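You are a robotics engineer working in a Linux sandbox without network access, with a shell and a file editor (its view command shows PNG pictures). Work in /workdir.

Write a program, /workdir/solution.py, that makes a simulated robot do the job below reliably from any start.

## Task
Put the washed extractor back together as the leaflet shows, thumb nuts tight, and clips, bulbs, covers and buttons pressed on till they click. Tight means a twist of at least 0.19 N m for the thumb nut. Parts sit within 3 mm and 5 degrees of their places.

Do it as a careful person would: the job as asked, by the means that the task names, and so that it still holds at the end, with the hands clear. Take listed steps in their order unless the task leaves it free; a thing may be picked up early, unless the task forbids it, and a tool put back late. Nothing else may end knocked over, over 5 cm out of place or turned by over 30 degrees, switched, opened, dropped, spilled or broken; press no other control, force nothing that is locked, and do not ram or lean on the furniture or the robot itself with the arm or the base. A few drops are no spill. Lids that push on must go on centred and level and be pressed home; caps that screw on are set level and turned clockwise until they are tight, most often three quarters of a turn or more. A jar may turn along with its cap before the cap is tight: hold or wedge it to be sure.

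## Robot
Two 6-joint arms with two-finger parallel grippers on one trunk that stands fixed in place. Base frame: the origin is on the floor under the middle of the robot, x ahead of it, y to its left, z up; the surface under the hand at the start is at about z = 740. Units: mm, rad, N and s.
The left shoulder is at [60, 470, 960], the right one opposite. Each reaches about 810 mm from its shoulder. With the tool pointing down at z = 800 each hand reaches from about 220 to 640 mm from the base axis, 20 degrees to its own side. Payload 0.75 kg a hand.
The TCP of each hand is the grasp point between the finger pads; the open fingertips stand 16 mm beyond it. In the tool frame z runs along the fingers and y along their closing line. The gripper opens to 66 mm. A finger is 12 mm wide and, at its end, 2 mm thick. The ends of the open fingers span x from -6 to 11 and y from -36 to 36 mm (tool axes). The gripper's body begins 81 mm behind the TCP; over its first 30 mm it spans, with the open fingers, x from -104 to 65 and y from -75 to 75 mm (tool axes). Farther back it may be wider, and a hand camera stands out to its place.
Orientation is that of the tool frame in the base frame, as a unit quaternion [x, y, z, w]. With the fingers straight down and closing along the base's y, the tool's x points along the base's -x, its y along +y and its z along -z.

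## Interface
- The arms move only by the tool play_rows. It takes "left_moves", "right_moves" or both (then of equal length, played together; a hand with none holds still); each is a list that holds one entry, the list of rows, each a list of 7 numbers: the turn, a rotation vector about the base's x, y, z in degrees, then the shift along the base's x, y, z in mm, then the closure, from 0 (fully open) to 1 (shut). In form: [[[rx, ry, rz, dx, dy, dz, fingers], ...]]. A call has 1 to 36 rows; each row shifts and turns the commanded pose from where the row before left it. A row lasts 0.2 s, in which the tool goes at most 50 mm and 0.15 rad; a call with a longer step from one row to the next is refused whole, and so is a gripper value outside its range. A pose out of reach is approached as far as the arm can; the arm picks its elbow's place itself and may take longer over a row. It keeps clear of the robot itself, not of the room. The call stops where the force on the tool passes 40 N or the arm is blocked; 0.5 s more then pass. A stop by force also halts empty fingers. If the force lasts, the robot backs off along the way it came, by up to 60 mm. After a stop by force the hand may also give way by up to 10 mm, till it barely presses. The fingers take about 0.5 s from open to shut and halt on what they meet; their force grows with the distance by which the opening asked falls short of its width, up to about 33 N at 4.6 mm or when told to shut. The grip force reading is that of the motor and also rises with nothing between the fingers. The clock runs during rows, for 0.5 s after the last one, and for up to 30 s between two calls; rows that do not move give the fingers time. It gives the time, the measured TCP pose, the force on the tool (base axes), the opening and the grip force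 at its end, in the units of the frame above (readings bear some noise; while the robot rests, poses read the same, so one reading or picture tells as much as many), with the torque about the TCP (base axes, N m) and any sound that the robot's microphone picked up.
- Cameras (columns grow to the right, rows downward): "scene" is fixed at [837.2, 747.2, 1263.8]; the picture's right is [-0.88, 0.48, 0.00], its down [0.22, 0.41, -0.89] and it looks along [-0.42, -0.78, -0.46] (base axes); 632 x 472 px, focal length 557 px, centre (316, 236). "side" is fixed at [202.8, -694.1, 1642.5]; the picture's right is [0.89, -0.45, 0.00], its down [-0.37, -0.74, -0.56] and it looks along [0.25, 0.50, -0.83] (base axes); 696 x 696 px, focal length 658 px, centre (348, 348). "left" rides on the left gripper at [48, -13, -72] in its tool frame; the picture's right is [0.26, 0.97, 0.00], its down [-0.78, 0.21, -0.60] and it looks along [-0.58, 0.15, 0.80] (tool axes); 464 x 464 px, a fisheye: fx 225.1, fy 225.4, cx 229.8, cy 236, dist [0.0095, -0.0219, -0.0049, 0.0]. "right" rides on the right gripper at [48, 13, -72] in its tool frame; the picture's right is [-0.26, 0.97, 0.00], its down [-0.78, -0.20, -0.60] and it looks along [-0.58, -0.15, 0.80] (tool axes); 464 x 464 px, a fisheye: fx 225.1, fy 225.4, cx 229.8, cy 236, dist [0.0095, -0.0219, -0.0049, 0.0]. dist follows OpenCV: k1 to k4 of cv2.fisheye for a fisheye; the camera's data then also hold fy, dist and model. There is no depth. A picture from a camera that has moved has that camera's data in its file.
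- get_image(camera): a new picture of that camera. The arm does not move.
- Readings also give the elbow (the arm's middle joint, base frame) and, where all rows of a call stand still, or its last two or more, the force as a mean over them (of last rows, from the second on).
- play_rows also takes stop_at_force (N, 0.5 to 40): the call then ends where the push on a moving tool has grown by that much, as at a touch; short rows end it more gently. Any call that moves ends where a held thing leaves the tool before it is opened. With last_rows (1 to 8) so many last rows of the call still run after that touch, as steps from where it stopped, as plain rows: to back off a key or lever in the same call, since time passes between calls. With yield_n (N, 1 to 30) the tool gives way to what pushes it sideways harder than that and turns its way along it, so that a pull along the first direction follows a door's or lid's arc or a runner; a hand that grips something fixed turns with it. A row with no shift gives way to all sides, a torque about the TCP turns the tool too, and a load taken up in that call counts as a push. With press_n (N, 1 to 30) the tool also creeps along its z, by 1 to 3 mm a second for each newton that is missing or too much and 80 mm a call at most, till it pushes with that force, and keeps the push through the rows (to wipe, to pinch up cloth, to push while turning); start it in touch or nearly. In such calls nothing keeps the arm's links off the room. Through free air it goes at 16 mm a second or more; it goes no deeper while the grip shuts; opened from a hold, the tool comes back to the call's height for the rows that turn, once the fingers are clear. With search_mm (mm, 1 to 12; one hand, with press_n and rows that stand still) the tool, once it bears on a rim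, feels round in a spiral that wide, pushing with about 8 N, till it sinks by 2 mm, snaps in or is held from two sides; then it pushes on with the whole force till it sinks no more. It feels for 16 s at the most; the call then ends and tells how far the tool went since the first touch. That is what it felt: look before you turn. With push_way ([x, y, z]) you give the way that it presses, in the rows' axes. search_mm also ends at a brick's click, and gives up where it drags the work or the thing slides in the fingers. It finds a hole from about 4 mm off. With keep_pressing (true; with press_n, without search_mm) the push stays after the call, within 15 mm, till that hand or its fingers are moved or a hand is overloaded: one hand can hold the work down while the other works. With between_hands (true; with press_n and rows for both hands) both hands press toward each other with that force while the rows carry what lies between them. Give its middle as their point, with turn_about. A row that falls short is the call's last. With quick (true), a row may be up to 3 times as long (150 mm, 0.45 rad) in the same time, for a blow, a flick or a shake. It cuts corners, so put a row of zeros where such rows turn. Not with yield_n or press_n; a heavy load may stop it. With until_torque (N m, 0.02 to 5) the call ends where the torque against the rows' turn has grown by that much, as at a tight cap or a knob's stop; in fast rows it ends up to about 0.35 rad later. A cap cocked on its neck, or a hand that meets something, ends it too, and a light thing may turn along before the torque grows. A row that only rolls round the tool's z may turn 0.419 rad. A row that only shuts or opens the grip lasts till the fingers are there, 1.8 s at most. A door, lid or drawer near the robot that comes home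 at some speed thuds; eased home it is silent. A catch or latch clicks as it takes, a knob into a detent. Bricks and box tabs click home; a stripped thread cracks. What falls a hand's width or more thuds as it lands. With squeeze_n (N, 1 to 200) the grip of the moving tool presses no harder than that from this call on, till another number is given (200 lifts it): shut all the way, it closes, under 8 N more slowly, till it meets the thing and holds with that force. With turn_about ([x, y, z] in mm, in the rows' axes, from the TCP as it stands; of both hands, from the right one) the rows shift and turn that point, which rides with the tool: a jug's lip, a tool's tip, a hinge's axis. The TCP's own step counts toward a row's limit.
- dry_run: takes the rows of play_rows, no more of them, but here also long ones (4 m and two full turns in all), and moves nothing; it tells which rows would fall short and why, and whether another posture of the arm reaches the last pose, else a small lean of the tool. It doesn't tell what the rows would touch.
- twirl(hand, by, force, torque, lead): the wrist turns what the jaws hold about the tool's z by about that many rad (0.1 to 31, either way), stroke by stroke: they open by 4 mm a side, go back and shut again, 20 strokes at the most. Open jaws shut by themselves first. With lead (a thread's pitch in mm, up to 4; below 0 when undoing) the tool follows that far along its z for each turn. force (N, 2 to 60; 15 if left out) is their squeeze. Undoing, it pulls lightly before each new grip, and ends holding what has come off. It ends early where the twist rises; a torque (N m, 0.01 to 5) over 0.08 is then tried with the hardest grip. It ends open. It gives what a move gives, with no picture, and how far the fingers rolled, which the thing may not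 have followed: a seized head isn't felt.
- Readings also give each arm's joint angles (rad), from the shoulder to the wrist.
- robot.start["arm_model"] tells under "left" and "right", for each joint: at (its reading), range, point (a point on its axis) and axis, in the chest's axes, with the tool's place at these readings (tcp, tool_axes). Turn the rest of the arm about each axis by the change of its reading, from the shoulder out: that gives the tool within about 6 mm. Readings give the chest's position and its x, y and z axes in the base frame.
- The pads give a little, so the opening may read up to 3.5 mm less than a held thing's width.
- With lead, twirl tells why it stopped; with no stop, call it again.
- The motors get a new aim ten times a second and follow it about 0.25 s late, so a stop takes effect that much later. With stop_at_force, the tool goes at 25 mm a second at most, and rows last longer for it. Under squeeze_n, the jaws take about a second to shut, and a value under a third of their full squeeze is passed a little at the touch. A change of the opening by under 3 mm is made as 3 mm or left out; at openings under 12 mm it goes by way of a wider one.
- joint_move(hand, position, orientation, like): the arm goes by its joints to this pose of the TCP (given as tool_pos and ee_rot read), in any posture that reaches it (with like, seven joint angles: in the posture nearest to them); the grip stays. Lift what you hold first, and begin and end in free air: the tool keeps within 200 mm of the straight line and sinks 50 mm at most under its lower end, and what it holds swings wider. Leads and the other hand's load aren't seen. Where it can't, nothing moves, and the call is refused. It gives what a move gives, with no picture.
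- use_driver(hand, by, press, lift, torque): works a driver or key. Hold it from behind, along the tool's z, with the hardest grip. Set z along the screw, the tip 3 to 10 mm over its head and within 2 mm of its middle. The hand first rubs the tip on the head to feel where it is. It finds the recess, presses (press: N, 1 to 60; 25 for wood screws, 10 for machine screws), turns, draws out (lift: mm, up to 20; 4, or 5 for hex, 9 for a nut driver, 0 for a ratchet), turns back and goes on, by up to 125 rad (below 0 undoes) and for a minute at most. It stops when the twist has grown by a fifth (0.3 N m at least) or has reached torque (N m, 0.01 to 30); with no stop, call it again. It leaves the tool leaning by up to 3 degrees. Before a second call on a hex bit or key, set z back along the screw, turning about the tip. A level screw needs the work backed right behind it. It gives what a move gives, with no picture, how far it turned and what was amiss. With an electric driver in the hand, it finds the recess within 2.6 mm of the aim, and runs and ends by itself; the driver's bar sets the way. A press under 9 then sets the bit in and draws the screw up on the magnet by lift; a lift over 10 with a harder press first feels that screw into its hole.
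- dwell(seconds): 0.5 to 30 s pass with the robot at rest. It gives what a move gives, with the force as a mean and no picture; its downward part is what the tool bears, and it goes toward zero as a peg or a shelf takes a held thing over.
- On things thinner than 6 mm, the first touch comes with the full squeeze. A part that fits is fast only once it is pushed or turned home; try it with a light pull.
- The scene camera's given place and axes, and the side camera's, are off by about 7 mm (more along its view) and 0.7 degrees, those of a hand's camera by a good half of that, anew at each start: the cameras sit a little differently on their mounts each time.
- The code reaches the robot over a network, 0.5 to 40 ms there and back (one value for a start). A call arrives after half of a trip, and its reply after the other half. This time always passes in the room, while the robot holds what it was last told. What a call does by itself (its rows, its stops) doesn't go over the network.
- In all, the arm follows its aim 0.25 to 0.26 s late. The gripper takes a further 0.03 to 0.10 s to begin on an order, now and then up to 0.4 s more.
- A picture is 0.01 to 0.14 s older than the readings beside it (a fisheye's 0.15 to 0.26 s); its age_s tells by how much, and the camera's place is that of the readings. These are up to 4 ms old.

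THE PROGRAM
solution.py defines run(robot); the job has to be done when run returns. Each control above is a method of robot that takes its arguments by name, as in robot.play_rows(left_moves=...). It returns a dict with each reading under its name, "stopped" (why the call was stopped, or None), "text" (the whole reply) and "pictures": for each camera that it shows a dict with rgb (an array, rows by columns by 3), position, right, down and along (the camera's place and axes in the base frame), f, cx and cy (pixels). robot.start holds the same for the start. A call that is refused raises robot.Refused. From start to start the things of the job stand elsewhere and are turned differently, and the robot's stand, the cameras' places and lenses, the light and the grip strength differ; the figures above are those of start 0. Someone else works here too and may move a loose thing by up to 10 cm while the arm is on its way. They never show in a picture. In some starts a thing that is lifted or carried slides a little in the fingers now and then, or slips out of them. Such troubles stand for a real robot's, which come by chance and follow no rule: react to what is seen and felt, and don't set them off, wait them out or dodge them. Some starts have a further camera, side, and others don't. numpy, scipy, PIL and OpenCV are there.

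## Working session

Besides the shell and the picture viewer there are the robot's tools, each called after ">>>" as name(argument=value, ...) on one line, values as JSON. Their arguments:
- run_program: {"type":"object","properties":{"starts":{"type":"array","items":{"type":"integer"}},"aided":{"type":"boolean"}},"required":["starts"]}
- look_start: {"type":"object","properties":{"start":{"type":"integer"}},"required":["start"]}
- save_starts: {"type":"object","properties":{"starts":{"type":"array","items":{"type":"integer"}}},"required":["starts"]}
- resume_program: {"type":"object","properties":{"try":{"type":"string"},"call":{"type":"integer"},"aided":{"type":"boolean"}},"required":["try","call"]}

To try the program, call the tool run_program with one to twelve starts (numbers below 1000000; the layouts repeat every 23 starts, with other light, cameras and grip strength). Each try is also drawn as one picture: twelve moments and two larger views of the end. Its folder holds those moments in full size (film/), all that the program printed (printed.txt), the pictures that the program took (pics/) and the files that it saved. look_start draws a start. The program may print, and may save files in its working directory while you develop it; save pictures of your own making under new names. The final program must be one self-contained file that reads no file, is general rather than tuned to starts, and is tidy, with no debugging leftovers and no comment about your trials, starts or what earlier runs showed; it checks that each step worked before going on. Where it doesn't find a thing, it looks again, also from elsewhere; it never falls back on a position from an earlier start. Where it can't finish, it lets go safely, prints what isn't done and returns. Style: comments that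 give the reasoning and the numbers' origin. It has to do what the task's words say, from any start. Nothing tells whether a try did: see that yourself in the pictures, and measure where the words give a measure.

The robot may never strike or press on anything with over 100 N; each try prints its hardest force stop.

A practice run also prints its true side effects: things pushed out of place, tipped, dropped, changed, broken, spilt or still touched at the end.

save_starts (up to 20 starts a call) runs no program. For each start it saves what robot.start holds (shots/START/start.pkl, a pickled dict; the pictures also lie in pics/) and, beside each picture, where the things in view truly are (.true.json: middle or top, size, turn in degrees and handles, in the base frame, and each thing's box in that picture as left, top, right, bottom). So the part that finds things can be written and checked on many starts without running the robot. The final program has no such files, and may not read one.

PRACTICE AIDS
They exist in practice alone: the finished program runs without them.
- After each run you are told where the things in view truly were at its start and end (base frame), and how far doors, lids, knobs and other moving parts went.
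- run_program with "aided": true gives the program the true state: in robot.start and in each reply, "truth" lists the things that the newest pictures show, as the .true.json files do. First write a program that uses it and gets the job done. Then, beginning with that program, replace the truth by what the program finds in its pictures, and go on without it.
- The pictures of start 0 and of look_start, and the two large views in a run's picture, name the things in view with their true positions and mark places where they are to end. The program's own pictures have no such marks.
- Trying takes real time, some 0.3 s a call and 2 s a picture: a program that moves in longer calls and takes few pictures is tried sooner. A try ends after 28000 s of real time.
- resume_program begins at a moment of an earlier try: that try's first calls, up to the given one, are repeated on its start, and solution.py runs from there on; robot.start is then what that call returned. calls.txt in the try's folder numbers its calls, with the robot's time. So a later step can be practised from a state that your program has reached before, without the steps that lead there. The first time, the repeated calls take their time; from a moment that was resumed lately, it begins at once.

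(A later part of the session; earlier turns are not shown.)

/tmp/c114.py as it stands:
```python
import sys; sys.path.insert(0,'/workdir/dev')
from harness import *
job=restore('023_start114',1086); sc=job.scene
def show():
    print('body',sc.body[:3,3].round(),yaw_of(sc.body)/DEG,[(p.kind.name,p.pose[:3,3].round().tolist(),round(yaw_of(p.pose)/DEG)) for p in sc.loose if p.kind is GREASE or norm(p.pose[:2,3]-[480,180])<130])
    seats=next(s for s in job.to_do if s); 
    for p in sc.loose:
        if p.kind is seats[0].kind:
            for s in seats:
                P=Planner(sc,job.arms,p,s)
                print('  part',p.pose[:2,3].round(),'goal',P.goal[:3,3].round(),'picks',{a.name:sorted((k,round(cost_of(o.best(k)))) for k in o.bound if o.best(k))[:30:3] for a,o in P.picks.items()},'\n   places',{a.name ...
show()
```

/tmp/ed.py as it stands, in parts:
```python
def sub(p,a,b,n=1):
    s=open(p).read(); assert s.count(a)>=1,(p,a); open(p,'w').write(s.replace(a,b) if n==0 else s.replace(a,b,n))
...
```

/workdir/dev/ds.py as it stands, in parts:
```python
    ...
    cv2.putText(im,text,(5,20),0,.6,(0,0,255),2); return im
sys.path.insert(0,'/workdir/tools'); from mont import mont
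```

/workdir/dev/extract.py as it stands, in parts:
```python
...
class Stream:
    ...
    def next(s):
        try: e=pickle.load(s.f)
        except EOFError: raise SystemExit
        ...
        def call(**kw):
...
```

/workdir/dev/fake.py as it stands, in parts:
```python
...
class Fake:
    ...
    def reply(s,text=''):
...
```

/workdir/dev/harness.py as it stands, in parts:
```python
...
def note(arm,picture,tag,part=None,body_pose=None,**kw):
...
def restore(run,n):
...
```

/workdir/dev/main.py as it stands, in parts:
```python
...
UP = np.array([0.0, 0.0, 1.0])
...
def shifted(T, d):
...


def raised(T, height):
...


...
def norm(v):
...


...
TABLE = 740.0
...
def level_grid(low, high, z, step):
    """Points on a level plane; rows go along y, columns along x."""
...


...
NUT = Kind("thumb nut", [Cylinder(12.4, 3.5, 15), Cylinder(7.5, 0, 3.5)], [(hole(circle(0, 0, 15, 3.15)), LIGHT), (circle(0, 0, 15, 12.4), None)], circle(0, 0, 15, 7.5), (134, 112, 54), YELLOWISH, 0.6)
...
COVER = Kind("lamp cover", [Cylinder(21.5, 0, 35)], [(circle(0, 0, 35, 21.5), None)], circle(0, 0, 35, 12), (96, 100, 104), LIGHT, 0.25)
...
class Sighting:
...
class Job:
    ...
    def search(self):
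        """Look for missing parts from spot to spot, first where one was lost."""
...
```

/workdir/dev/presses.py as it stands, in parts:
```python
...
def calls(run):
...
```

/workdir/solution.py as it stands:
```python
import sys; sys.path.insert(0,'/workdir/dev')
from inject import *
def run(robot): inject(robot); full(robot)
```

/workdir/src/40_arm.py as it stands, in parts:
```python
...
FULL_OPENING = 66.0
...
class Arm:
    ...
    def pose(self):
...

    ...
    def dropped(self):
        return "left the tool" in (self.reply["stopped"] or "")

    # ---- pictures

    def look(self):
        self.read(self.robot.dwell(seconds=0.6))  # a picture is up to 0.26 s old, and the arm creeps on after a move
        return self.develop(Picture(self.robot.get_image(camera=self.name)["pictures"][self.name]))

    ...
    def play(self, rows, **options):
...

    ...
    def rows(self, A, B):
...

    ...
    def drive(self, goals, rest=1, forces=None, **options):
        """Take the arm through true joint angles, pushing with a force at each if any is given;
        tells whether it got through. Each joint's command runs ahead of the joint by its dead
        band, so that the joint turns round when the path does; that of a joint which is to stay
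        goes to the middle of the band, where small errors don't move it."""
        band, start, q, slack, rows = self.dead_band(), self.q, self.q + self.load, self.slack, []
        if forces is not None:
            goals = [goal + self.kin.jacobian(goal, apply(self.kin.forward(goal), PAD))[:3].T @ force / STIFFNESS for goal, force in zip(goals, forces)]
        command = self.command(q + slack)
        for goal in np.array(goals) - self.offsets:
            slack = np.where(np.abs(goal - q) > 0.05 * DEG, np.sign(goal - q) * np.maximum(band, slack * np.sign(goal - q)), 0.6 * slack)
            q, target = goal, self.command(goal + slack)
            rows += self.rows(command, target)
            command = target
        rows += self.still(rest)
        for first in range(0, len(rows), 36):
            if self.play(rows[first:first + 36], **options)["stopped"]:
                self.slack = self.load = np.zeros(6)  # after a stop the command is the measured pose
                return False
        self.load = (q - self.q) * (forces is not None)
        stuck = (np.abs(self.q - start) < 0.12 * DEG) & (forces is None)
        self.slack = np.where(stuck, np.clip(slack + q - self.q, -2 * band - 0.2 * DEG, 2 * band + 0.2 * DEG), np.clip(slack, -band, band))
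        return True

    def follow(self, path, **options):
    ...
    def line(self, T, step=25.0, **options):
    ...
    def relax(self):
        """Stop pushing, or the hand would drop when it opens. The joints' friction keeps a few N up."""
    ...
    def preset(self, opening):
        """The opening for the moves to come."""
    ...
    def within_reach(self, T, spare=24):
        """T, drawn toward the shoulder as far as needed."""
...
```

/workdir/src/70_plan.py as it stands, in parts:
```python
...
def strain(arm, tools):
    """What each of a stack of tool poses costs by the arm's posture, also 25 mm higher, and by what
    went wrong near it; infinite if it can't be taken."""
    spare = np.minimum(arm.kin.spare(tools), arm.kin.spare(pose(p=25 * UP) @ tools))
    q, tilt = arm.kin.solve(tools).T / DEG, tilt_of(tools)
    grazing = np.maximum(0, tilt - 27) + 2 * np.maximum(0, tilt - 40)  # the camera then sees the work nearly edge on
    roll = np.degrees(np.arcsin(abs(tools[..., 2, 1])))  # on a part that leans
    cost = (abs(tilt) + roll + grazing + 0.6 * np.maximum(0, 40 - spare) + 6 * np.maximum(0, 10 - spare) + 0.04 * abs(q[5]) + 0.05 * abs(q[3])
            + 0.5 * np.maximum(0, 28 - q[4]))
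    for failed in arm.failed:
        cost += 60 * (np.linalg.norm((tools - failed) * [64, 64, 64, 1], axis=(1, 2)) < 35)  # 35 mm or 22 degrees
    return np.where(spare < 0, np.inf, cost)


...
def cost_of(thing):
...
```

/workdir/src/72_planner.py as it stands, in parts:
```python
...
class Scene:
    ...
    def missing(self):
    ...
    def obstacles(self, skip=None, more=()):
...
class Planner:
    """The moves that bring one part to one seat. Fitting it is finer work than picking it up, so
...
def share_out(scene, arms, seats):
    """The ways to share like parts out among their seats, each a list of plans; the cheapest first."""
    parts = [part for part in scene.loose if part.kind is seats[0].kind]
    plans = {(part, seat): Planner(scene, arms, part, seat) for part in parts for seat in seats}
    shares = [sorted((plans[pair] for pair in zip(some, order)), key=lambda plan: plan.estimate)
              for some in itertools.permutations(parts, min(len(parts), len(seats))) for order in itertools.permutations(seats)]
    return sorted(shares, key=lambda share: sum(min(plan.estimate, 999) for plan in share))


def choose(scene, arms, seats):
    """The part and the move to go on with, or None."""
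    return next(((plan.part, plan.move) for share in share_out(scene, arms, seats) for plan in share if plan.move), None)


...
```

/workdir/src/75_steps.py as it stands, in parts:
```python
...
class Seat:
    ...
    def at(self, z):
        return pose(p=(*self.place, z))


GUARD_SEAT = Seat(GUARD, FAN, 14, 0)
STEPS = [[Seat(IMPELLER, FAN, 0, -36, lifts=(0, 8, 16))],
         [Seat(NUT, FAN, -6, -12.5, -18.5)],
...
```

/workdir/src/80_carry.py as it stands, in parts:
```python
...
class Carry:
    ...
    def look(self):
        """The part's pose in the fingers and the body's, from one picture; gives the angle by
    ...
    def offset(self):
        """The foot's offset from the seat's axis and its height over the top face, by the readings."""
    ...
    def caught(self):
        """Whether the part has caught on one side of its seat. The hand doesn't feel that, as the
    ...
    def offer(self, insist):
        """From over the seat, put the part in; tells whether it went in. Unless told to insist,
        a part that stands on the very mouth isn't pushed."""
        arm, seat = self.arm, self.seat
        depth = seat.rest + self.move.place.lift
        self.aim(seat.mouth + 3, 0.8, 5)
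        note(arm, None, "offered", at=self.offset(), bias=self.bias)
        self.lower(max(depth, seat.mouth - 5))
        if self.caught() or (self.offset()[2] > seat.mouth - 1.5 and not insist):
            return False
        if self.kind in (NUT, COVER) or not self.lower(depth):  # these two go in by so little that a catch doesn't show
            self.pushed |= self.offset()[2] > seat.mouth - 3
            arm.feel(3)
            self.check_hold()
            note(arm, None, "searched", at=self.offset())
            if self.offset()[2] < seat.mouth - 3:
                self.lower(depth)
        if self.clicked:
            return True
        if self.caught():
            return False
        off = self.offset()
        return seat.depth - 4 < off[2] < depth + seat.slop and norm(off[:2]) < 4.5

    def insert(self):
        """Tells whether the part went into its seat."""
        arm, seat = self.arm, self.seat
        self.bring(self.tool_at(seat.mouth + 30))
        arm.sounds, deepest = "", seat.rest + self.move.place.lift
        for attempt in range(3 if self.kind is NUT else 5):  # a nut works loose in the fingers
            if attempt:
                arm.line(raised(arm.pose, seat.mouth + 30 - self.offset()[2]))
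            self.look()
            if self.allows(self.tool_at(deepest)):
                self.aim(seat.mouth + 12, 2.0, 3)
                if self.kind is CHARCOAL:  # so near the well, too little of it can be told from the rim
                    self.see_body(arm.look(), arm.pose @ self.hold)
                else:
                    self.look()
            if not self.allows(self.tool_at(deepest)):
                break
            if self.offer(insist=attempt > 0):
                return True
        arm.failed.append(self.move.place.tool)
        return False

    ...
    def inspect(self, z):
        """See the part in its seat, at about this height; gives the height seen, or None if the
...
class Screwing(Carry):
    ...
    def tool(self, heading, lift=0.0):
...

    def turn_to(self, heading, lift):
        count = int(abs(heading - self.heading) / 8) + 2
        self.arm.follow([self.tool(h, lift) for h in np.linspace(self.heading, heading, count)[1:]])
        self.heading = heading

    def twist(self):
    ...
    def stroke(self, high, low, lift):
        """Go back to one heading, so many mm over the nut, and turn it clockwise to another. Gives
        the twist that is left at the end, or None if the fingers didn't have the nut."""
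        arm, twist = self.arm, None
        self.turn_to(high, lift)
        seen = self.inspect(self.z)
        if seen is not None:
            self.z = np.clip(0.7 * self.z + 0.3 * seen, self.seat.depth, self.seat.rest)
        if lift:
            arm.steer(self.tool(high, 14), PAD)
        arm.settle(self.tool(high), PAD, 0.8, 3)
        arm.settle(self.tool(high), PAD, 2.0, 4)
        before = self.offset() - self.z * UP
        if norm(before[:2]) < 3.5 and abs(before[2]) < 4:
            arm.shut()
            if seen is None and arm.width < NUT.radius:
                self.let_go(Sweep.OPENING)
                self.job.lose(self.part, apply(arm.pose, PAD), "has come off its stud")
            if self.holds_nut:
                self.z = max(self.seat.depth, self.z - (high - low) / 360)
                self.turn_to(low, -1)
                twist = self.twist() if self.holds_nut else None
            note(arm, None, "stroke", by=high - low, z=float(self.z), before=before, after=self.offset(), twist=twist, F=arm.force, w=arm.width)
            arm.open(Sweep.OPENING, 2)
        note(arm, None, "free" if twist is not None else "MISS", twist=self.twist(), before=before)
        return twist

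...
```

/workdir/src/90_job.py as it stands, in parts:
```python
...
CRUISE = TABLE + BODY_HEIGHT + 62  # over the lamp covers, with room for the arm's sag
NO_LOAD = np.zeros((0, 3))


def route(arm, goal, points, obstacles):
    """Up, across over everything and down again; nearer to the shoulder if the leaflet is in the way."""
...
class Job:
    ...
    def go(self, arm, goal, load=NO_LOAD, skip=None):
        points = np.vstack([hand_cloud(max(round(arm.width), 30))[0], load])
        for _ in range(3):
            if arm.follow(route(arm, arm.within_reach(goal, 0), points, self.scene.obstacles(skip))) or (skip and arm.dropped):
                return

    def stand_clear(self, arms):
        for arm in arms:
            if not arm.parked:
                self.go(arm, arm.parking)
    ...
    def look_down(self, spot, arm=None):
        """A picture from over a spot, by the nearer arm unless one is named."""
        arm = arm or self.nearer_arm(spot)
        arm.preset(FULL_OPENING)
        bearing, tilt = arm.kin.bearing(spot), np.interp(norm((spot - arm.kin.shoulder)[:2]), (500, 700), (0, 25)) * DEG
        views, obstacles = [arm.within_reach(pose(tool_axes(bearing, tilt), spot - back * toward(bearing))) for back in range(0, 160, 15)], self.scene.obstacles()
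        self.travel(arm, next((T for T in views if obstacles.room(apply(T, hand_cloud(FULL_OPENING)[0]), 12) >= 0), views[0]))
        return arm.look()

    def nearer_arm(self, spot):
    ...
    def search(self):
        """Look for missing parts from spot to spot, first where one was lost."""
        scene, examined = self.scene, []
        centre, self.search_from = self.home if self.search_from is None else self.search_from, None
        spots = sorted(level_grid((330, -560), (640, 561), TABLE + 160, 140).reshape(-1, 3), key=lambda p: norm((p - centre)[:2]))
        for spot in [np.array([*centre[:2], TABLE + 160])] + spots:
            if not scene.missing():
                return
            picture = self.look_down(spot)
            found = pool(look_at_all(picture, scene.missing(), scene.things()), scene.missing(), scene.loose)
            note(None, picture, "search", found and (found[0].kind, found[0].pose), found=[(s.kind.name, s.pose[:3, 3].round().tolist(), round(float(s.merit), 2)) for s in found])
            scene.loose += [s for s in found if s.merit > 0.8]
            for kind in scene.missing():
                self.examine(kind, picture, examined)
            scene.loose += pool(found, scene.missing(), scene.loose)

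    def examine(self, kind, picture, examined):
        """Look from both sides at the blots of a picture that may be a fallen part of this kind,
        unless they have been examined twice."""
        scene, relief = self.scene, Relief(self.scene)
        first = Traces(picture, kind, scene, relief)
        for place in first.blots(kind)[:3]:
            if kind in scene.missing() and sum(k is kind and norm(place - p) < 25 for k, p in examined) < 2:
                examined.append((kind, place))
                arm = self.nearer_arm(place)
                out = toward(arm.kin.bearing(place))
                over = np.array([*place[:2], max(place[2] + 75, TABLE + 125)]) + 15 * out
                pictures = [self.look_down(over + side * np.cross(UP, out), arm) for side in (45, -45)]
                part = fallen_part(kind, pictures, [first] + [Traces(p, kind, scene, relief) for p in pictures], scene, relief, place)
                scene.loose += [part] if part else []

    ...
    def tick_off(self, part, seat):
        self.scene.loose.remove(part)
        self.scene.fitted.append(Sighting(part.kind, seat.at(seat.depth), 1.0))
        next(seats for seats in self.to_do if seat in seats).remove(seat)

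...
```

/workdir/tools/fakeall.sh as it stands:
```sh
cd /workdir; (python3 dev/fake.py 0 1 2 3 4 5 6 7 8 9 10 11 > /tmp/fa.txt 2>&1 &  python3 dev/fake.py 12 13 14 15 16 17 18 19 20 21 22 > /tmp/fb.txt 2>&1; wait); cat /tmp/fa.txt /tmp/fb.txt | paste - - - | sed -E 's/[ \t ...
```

```bash
cd /workdir && cat > /tmp/e1.py <<'E'
import sys; sys.path.insert(0,'/workdir/tools')
from ed import *
C='/workdir/src/80_carry.py'
sub(C,'''        if self.clicked:
            return True
        if self.caught():
            return False
        off = self.offset()
        return seat.depth - 4 < off[2] < depth + seat.slop and norm(off[:2]) < 4.5
''','''        if self.clicked:
            return True
        if self.caught():
            return False
        if not self.is_in(depth) and self.offset()[2] < seat.mouth - 3:  # it may merely have slid in the fingers
            self.look()
        return self.is_in(depth)

    def is_in(self, depth):
        off = self.offset()
        return self.seat.depth - 4 < off[2] < depth + self.seat.slop and norm(off[:2]) < 4.5

    def draw_out(self):
        """Lift the part for another try; tells whether it came. A nut that has taken the thread
        doesn't, and more than some 15 mm of pull would drag the body along."""
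        arm, low = self.arm, self.offset()[2]
        if self.kind is NUT and low < self.seat.mouth - 3:
            arm.line(raised(arm.pose, 15), rest=3)
            if self.offset()[2] < low + 2:
                arm.line(raised(arm.pose, -10))
                return False
        arm.line(raised(arm.pose, self.seat.mouth + 30 - self.offset()[2]))
        return True
''')
sub(C,'''            if attempt:
                arm.line(raised(arm.pose, seat.mouth + 30 - self.offset()[2]))
            self.look()
''','''            if attempt and not self.draw_out():
                return True
            self.look()
''')
sub(C,'''    def turn_to(self, heading, lift):
        count = int(abs(heading - self.heading) / 8) + 2
        self.arm.follow([self.tool(h, lift) for h in np.linspace(self.heading, heading, count)[1:]])
        self.heading = heading
''','''    def turn_to(self, heading, lift, push=0):
        path = [self.tool(h, lift) for h in np.linspace(self.heading, heading, int(abs(heading - self.heading) / 8) + 2)[1:]]
        self.arm.follow(path, forces=[-push * UP] * len(path) if push else None)
        self.heading = heading
''')
sub(C,'''        self.turn_to(high, lift)
        seen = self.inspect(self.z)
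''','''        self.turn_to(high, lift)
        if not lift and norm(self.offset() - self.z * UP) > 12:  # a fingertip may have caught in the guard
            lift = 30
            arm.line(raised(arm.pose, lift))
        seen = self.inspect(self.z)
''')
sub(C,'''                self.z = max(self.seat.depth, self.z - (high - low) / 360)
                self.turn_to(low, -1)
                twist = self.twist() if self.holds_nut else None
''','''                loose = self.turned < 0.3  # the hand strays by up to 5 mm, enough to lift a loose nut off its stud
                self.z = max(self.seat.depth, self.z - (high - low) / 360)
                self.turn_to(low, -1, push=4 * loose)
                twist = self.twist() if self.holds_nut else None
                if loose:
                    note(arm, None, "pushed", after=self.offset() - self.z * UP, F=arm.force)
                    arm.relax()
''')
A='/workdir/src/40_arm.py'
sub(A,'''            if self.play(rows[first:first + 36], **options)["stopped"]:
''','''            if self.play(rows[first:first + 36], **options)["stopped"] or (self.fell_short and first + 36 < len(rows)):
''')
sub(A,'''        return "left the tool" in (self.reply["stopped"] or "")
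''','''        return "left the tool" in (self.reply["stopped"] or "")

    @property
    def fell_short(self):
        """A row that is out of reach ends its call."""
        return "out of reach" in self.reply["text"]
''')
P='/workdir/src/70_plan.py'
sub(P,'''    cost = (abs(tilt) + roll + grazing + 0.6 * np.maximum(0, 40 - spare) + 6 * np.maximum(0, 10 - spare) + 0.04 * abs(q[5]) + 0.05 * abs(q[3])
            + 0.5 * np.maximum(0, 28 - q[4]))
''','''    cramped = 0.1 * np.maximum(0, q[2] - 120) * np.maximum(0, abs(q[3]) - 60)  # a folded arm with its hand to the side nears the trunk
    cost = (abs(tilt) + roll + grazing + cramped + 0.6 * np.maximum(0, 40 - spare) + 6 * np.maximum(0, 10 - spare) + 0.04 * abs(q[5])
            + 0.05 * abs(q[3]) + 0.5 * np.maximum(0, 28 - q[4]))
''')
Q='/workdir/src/72_planner.py'
sub(Q,'''              for some in itertools.permutations(parts, min(len(parts), len(seats))) for order in itertools.permutations(seats)]
    return sorted(shares, key=lambda share: sum(min(plan.estimate, 999) for plan in share))


def choose(scene, arms, seats):
    """The part and the move to go on with, or None."""
    return next(((plan.part, plan.move) for share in share_out(scene, arms, seats) for plan in share if plan.move), None)
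''','''              for some in itertools.permutations(parts, count) for order in itertools.combinations(seats, count)]
    return sorted(shares, key=lambda share: sum(min(plan.estimate, 999) for plan in share))


def choose(scene, arms, seats):
    """The part and the move to go on with, or None."""
    def toll(share):
        first, second = share
        trial = copy.copy(scene)
        trial.loose, trial.fitted = [p for p in scene.loose if p is not first.part], scene.fitted + [first.seat.filled()]
        return min(cost_of(first.move), 999) + min(cost_of(Planner(trial, arms, second.part, second.seat).move), 999)

    shares = share_out(scene, arms, seats)
    if seats[0].kind.radius > 40 and len(shares[0]) > 1:  # places to set a filter down are few, and the other one's well is among them
        shares.sort(key=toll)
    return next(((plan.part, plan.move) for share in shares for plan in share if plan.move), None)
''')
sub(Q,'''    plans = {(part, seat): Planner(scene, arms, part, seat) for part in parts for seat in seats}
''','''    plans, count = {(part, seat): Planner(scene, arms, part, seat) for part in parts for seat in seats}, min(len(parts), len(seats))
''')
S='/workdir/src/75_steps.py'
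sub(S,'''        return pose(p=(*self.place, z))
''','''        return pose(p=(*self.place, z))

    def filled(self):
        return Sighting(self.kind, self.at(self.depth), 1.0)
''')
J='/workdir/src/90_job.py'
sub(J,"Sighting(part.kind, seat.at(seat.depth), 1.0))","seat.filled())")
sub(J,'''        for _ in range(3):
            if arm.follow(route(arm, arm.within_reach(goal, 0), points, self.scene.obstacles(skip))) or (skip and arm.dropped):
                return
''','''        for _ in range(3):
            arrived = arm.follow(route(arm, arm.within_reach(goal, 0), points, self.scene.obstacles(skip)))
            if "robot's body" in arm.reply["text"]:  # the arm keeps clear of the trunk by itself, and won't rise so near it
                arm.line(shifted(arm.pose, (30, 0, 10)))
            elif arrived or (skip and arm.dropped):
                return
''')
sub(J,'''        arm = arm or self.nearer_arm(spot)
        arm.preset(FULL_OPENING)
''','''        spot = spot.clip((280, -WORK_WIDTH, 0), (np.inf, WORK_WIDTH, np.inf))
        arm = arm or self.nearer_arm(spot)
        arm.preset(FULL_OPENING)
''')
sub(J,'''NO_LOAD = np.zeros((0, 3))
''','''WORK_WIDTH = 560  # to either side; the trays end about there, and a wall stands 160 mm farther out
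NO_LOAD = np.zeros((0, 3))
''')
sub(J,"level_grid((330, -560), (640, 561), TABLE + 160, 140)","level_grid((330, -WORK_WIDTH), (640, WORK_WIDTH + 1), TABLE + 160, 140)")
sub(J,'''            for kind in scene.missing():
                self.examine(kind, picture, examined)
''','''            for kind in scene.missing():
                if kind is not COVER:  # its colour is that of the body, the table and the leaflet
                    self.examine(kind, picture, examined)
''')
sub(J,'''        """Look from both sides at the blots of a picture that may be a fallen part of this kind,
        unless they have been examined twice."""''','''        """Look from both sides at the blots of a picture that may be a fallen part of this kind;
        twice at most at each, and at a dozen in all."""''')
sub(J,'''            if kind in scene.missing() and sum(k is kind and norm(place - p) < 25 for k, p in examined) < 2:
''','''            earlier = [norm(place - p) < 25 for k, p in examined if k is kind]
            if kind in scene.missing() and sum(earlier) < 2 and len(earlier) < 12 and abs(place[1]) < WORK_WIDTH + 80:
''')
E
python3 /tmp/e1.py && bash tools/build.sh && python3 /tmp/c114.py >/dev/null && cat > /tmp/c2.py <<'E'
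import sys,time; sys.path.insert(0,'/workdir/dev')
from harness import *
job=restore('023_start114',1086); t=time.time(); p,m=choose(job.scene,job.arms,next(s for s in job.to_do if s)); print(p.pose[:3,3],m.goal[:3,3],m.cost,time.time()-t)
E
python3 /tmp/c2.py; sed -n 1,60p dev/fake.py
```

```text
[ 675.5 -551.4  743.4] [ 474.7 -265.7  786.8] 83.8718241745754 4.5028393268585205
"""kinematic smoke test of the whole job: python3 dev/fake.py LAYOUT..."""
import sys; sys.path.insert(0,'/workdir/dev')
from harness import *
import harness, types
from plan import scene_of
class Fake:
    Refused=RuntimeError
    def __init__(s,n):
        s.start=pickle.load(open(f'/workdir/shots/{n}/start.pkl','rb')); s.cmd={}; s.w={'left':66,'right':66}; s.t=0; s.grip=20; s.short=0
    def reply(s,text=''):
        r=dict(text=text,stopped=None,time_s=s.t)
        for k,T in s.cmd.items(): r.update({k+'_ee_rot':Rotation.from_matrix(T[:3,:3]).as_quat(),k+'_tool_pos':T[:3,3].copy(),k+'_width':s.w[k],k+'_wrist_force':[0,0,0],k+'_wrist_torque':[0,0,.4],k+'_grip_force':0})
        return r
    def dwell(s,seconds): s.t+=seconds; return s.reply()
    def get_image(s,camera): return dict(pictures={camera:s.start['pictures'][camera]},text='')
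    def play_rows(s,**kw):
        k='left' if 'left_moves' in kw else 'right'; rows=kw[k+'_moves'][0]; assert 1<=len(rows)<=36
        for r in rows:
            assert norm(r[:3])*DEG<=.15 and norm(r[3:6])<=50 and 0<=r[6]<=1,r
            T=s.cmd[k]; s.cmd[k]=pose(from_rotvec(np.array(r[:3])*DEG)@T[:3,:3],T[:3,3]+r[3:6]); s.w[k]=s.grip if r[6]==1 else 66*(1-r[6])
            s.short+=s.kin[k].reach_left(s.cmd[k])<-6
        s.t+=.2*len(rows)+.5; return s.reply()
def fitted(T): return types.SimpleNamespace(pose=T,support=1.,count=200)
Arm.develop=lambda s,p,*a:p
main.fit_resting=lambda p,k,T,*a,**kw:Sighting(k,T,1.)
main.fit_held=lambda p,k,T,*a:fitted(T)
main.guard_spin=lambda *a:0.
main.fit_body=lambda p,T,*a:fitted(T)
main.Fit=lambda p,T,*a,**kw:fitted(T)
real=harness.note; main.note=lambda arm,picture,*a,**kw:real(arm,None,*a,**kw)
close=Carry.close_on
def close_on(s,*a): F.grip=s.move.pick.width; close(s,*a)
Carry.close_on=close_on
def press(s,force): s.sounds+='heard: snap'
Arm.press=press
Arm.look=lambda s:(s.read(s.robot.dwell(seconds=.6)),types.SimpleNamespace(tool=s.pose,pose=s.pose@s.mount))[1]
for n in sys.argv[1:]:
    os.makedirs(f'/tmp/fake{n}',exist_ok=True); os.chdir(f'/tmp/fake{n}'); S['f']=None; t=time.time()
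    F=Fake(n); arms,sc=scene_of(n); robot=wrap_robot(F); job=Job(robot); F.kin={a.name:a.kin for a in arms}
    for a,b in zip(job.arms,arms):
        a.kin,a.parking=b.kin,b.parking; F.cmd[a.name]=a.parking; a.dead_band=lambda:np.zeros(6); a.command=a.kin.forward
    for a in job.arms: a.read(F.reply())
    job.scene=sc; job.home=sc.body[:3,3]; harness.save=lambda *a:None; print(n,end=' '); full(robot,job); print(f'   sim {F.t:.0f} cpu {time.time()-t:.0f} short {F.short}',flush=True)
    L=open('notes.txt').read().split('\n'); import re; o=[]; n=0
    for l in L:
        if ' SLIDE' in l: o.append('SLIDE'+re.sub(r'\.\d','',l.split('shift=')[1]))
        m=re.search(r'(\w) MOVE (.*) at=.*tilts=\[(\S+) (\S+)\] cost=(\S+) to=(\S+)',l)
        if m:
            n+=1
            if float(m[4])>33 and not 'bulb' in m[2] or float(m[5])>190 and m[6]=='seat': o.append(f"{m[2][:5]}:{m[1]}{float(m[3]):.0f}/{float(m[4]):.0f}{'' if m[6]=='seat' else '>'}c{float(m[5]):.0f}")
        m=re.search(r'SWEEP +tilt=(\S+) by=(\S+)',l)
        if m and float(m[1])>30: o.append(f'sweep{m[1]}/{float(m[2]):.0f}')
    print('  ',n,'moves',' '.join(o),flush=True)
```

```bash
cd /workdir && cat > /tmp/sh.py <<'E'
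import sys,re; sys.path.insert(0,'/workdir/dev')
from presses import *
for run in ('023_start117','023_start123','017_start74'):
    L=calls(run); t=0
    for i,(n,kw,r) in enumerate(L):
        if n=='play_rows' and 'out of reach' in r['text']:
            rows=(kw.get('left_moves') or kw['right_moves'])[0]; print(run,i,len(rows),re.search(r'can: ([^(]*)',r['text'])[1],round(r['time_s']-t,1),end=' | ')
        t=r.get('time_s',t)
E
python3 /tmp/sh.py; echo; time bash tools/fakeall.sh
```

```text
023_start117 572 5 row 3  1.4 | 023_start117 575 3 row 2  1.0 | 023_start117 577 3 row 1  0.7 | 023_start117 579 3 row 1  0.7 | 023_start117 584 4 row 2  0.9 | 023_start117 588 3 row 1  0.8 | 023_start117 590 3 row 1  0.7 | 023_start117 596 3 row 1  0.7 | 023_start117 598 3 row 1  0.8 | 023_start117 600 3 row 1  0.7 | 023_start117 601 3 row 2  1.0 | 023_start123 744 3 row 1  0.7 | 023_start123 745 36 row 1  0.8 | 017_start74 993 5 row 5  16.8 | 017_start74 1020 5 row 5  16.7 | 017_start74 1302 4 row 3  1.3 | 017_start74 1303 2 row 1  0.7 | 017_start74 1304 2 row 1  0.8 | 017_start74 1305 2 row 1  0.7 | 017_start74 1314 4 row 3  1.3 | 017_start74 1315 2 row 1  0.7 | 017_start74 1316 2 row 1  0.7 | 017_start74 1317 2 row 1  0.8 | 
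0  cpu 21  26 moves greas:l-35/-35c225
1  cpu 24  23 moves sweep36/75
2  cpu 21  24 moves sweep40/60
3  cpu 17  24 moves 
4  cpu 22  26 moves SLIDE[-84 11 0] SLIDE[76 -10 0] SLIDE[43 -5 0]
5  cpu 23  25 moves 
6  cpu 16  24 moves sweep40/75 SLIDE[-69 9 0] SLIDE[64 -8 0] SLIDE[31 -4 0]
7  cpu 17  29 moves 
8  cpu 19  27 moves SLIDE[-34 -20 0] SLIDE[30 17 0]
9  cpu 33  31 moves SLIDE[-111 29 0] SLIDE[103 -27 0] SLIDE[65 -17 0] SLIDE[28 -7 0]
10  cpu 25  26 moves SLIDE[-111 -29 0] SLIDE[107 28 0] SLIDE[83 22 0] SLIDE[58 15 0] SLIDE[35 9 0]
11  cpu 15  23 moves 
12  cpu 21  23 moves sweep32/75 SLIDE[-85 0 0] clip:r40/40c242 SLIDE[76 -0 0] SLIDE[37 -0 0]
13  cpu 17  27 moves SLIDE[-70 0 0] SLIDE[65 -0 0] SLIDE[31 -0 0]
14  cpu 25  27 moves SLIDE[-54 -7 0] SLIDE[51 6 0] SLIDE[24 3 0]
15  cpu 19  23 moves SLIDE[-54 -7 0] SLIDE[46 6 0]
16  cpu 21  25 moves sweep32/75 SLIDE[-114 -15 0] SLIDE[106 14 0] SLIDE[72 9 0] SLIDE[38 5 0]
17  cpu 26  29 moves SLIDE[-114 15 0] SLIDE[106 -14 0] SLIDE[73 -9 0] SLIDE[39 -5 0]
18  cpu 25  25 moves 
19  cpu 23  29 moves SLIDE[-70 0 0] green:r40/40c243 SLIDE[63 0 0] SLIDE[36 0 0]
20  cpu 25  25 moves sweep32/75 SLIDE[-114 15 0] SLIDE[108 -14 0] SLIDE[67 -8 0] SLIDE[25 -3 0]
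21  cpu 20  24 moves 
22  cpu 31  27 moves impel:l36/36>c466 SLIDE[-99 13 0] greas:l40/40c282 greas:r36/36c208 SLIDE[94 -12 0] SLIDE[61 -8 0] SLIDE[28 -3 0]
real	4m14.050s
user	8m21.549s
sys	0m0.208s
```

```bash
cd /workdir && cp dev/solution_full.py solution.py && cat solution.py && rm -rf src_bak_024 && cp -r src src_bak_024
```

```text
import sys; sys.path.insert(0,'/workdir/dev')
from harness import *
def run(robot): full(robot)
```

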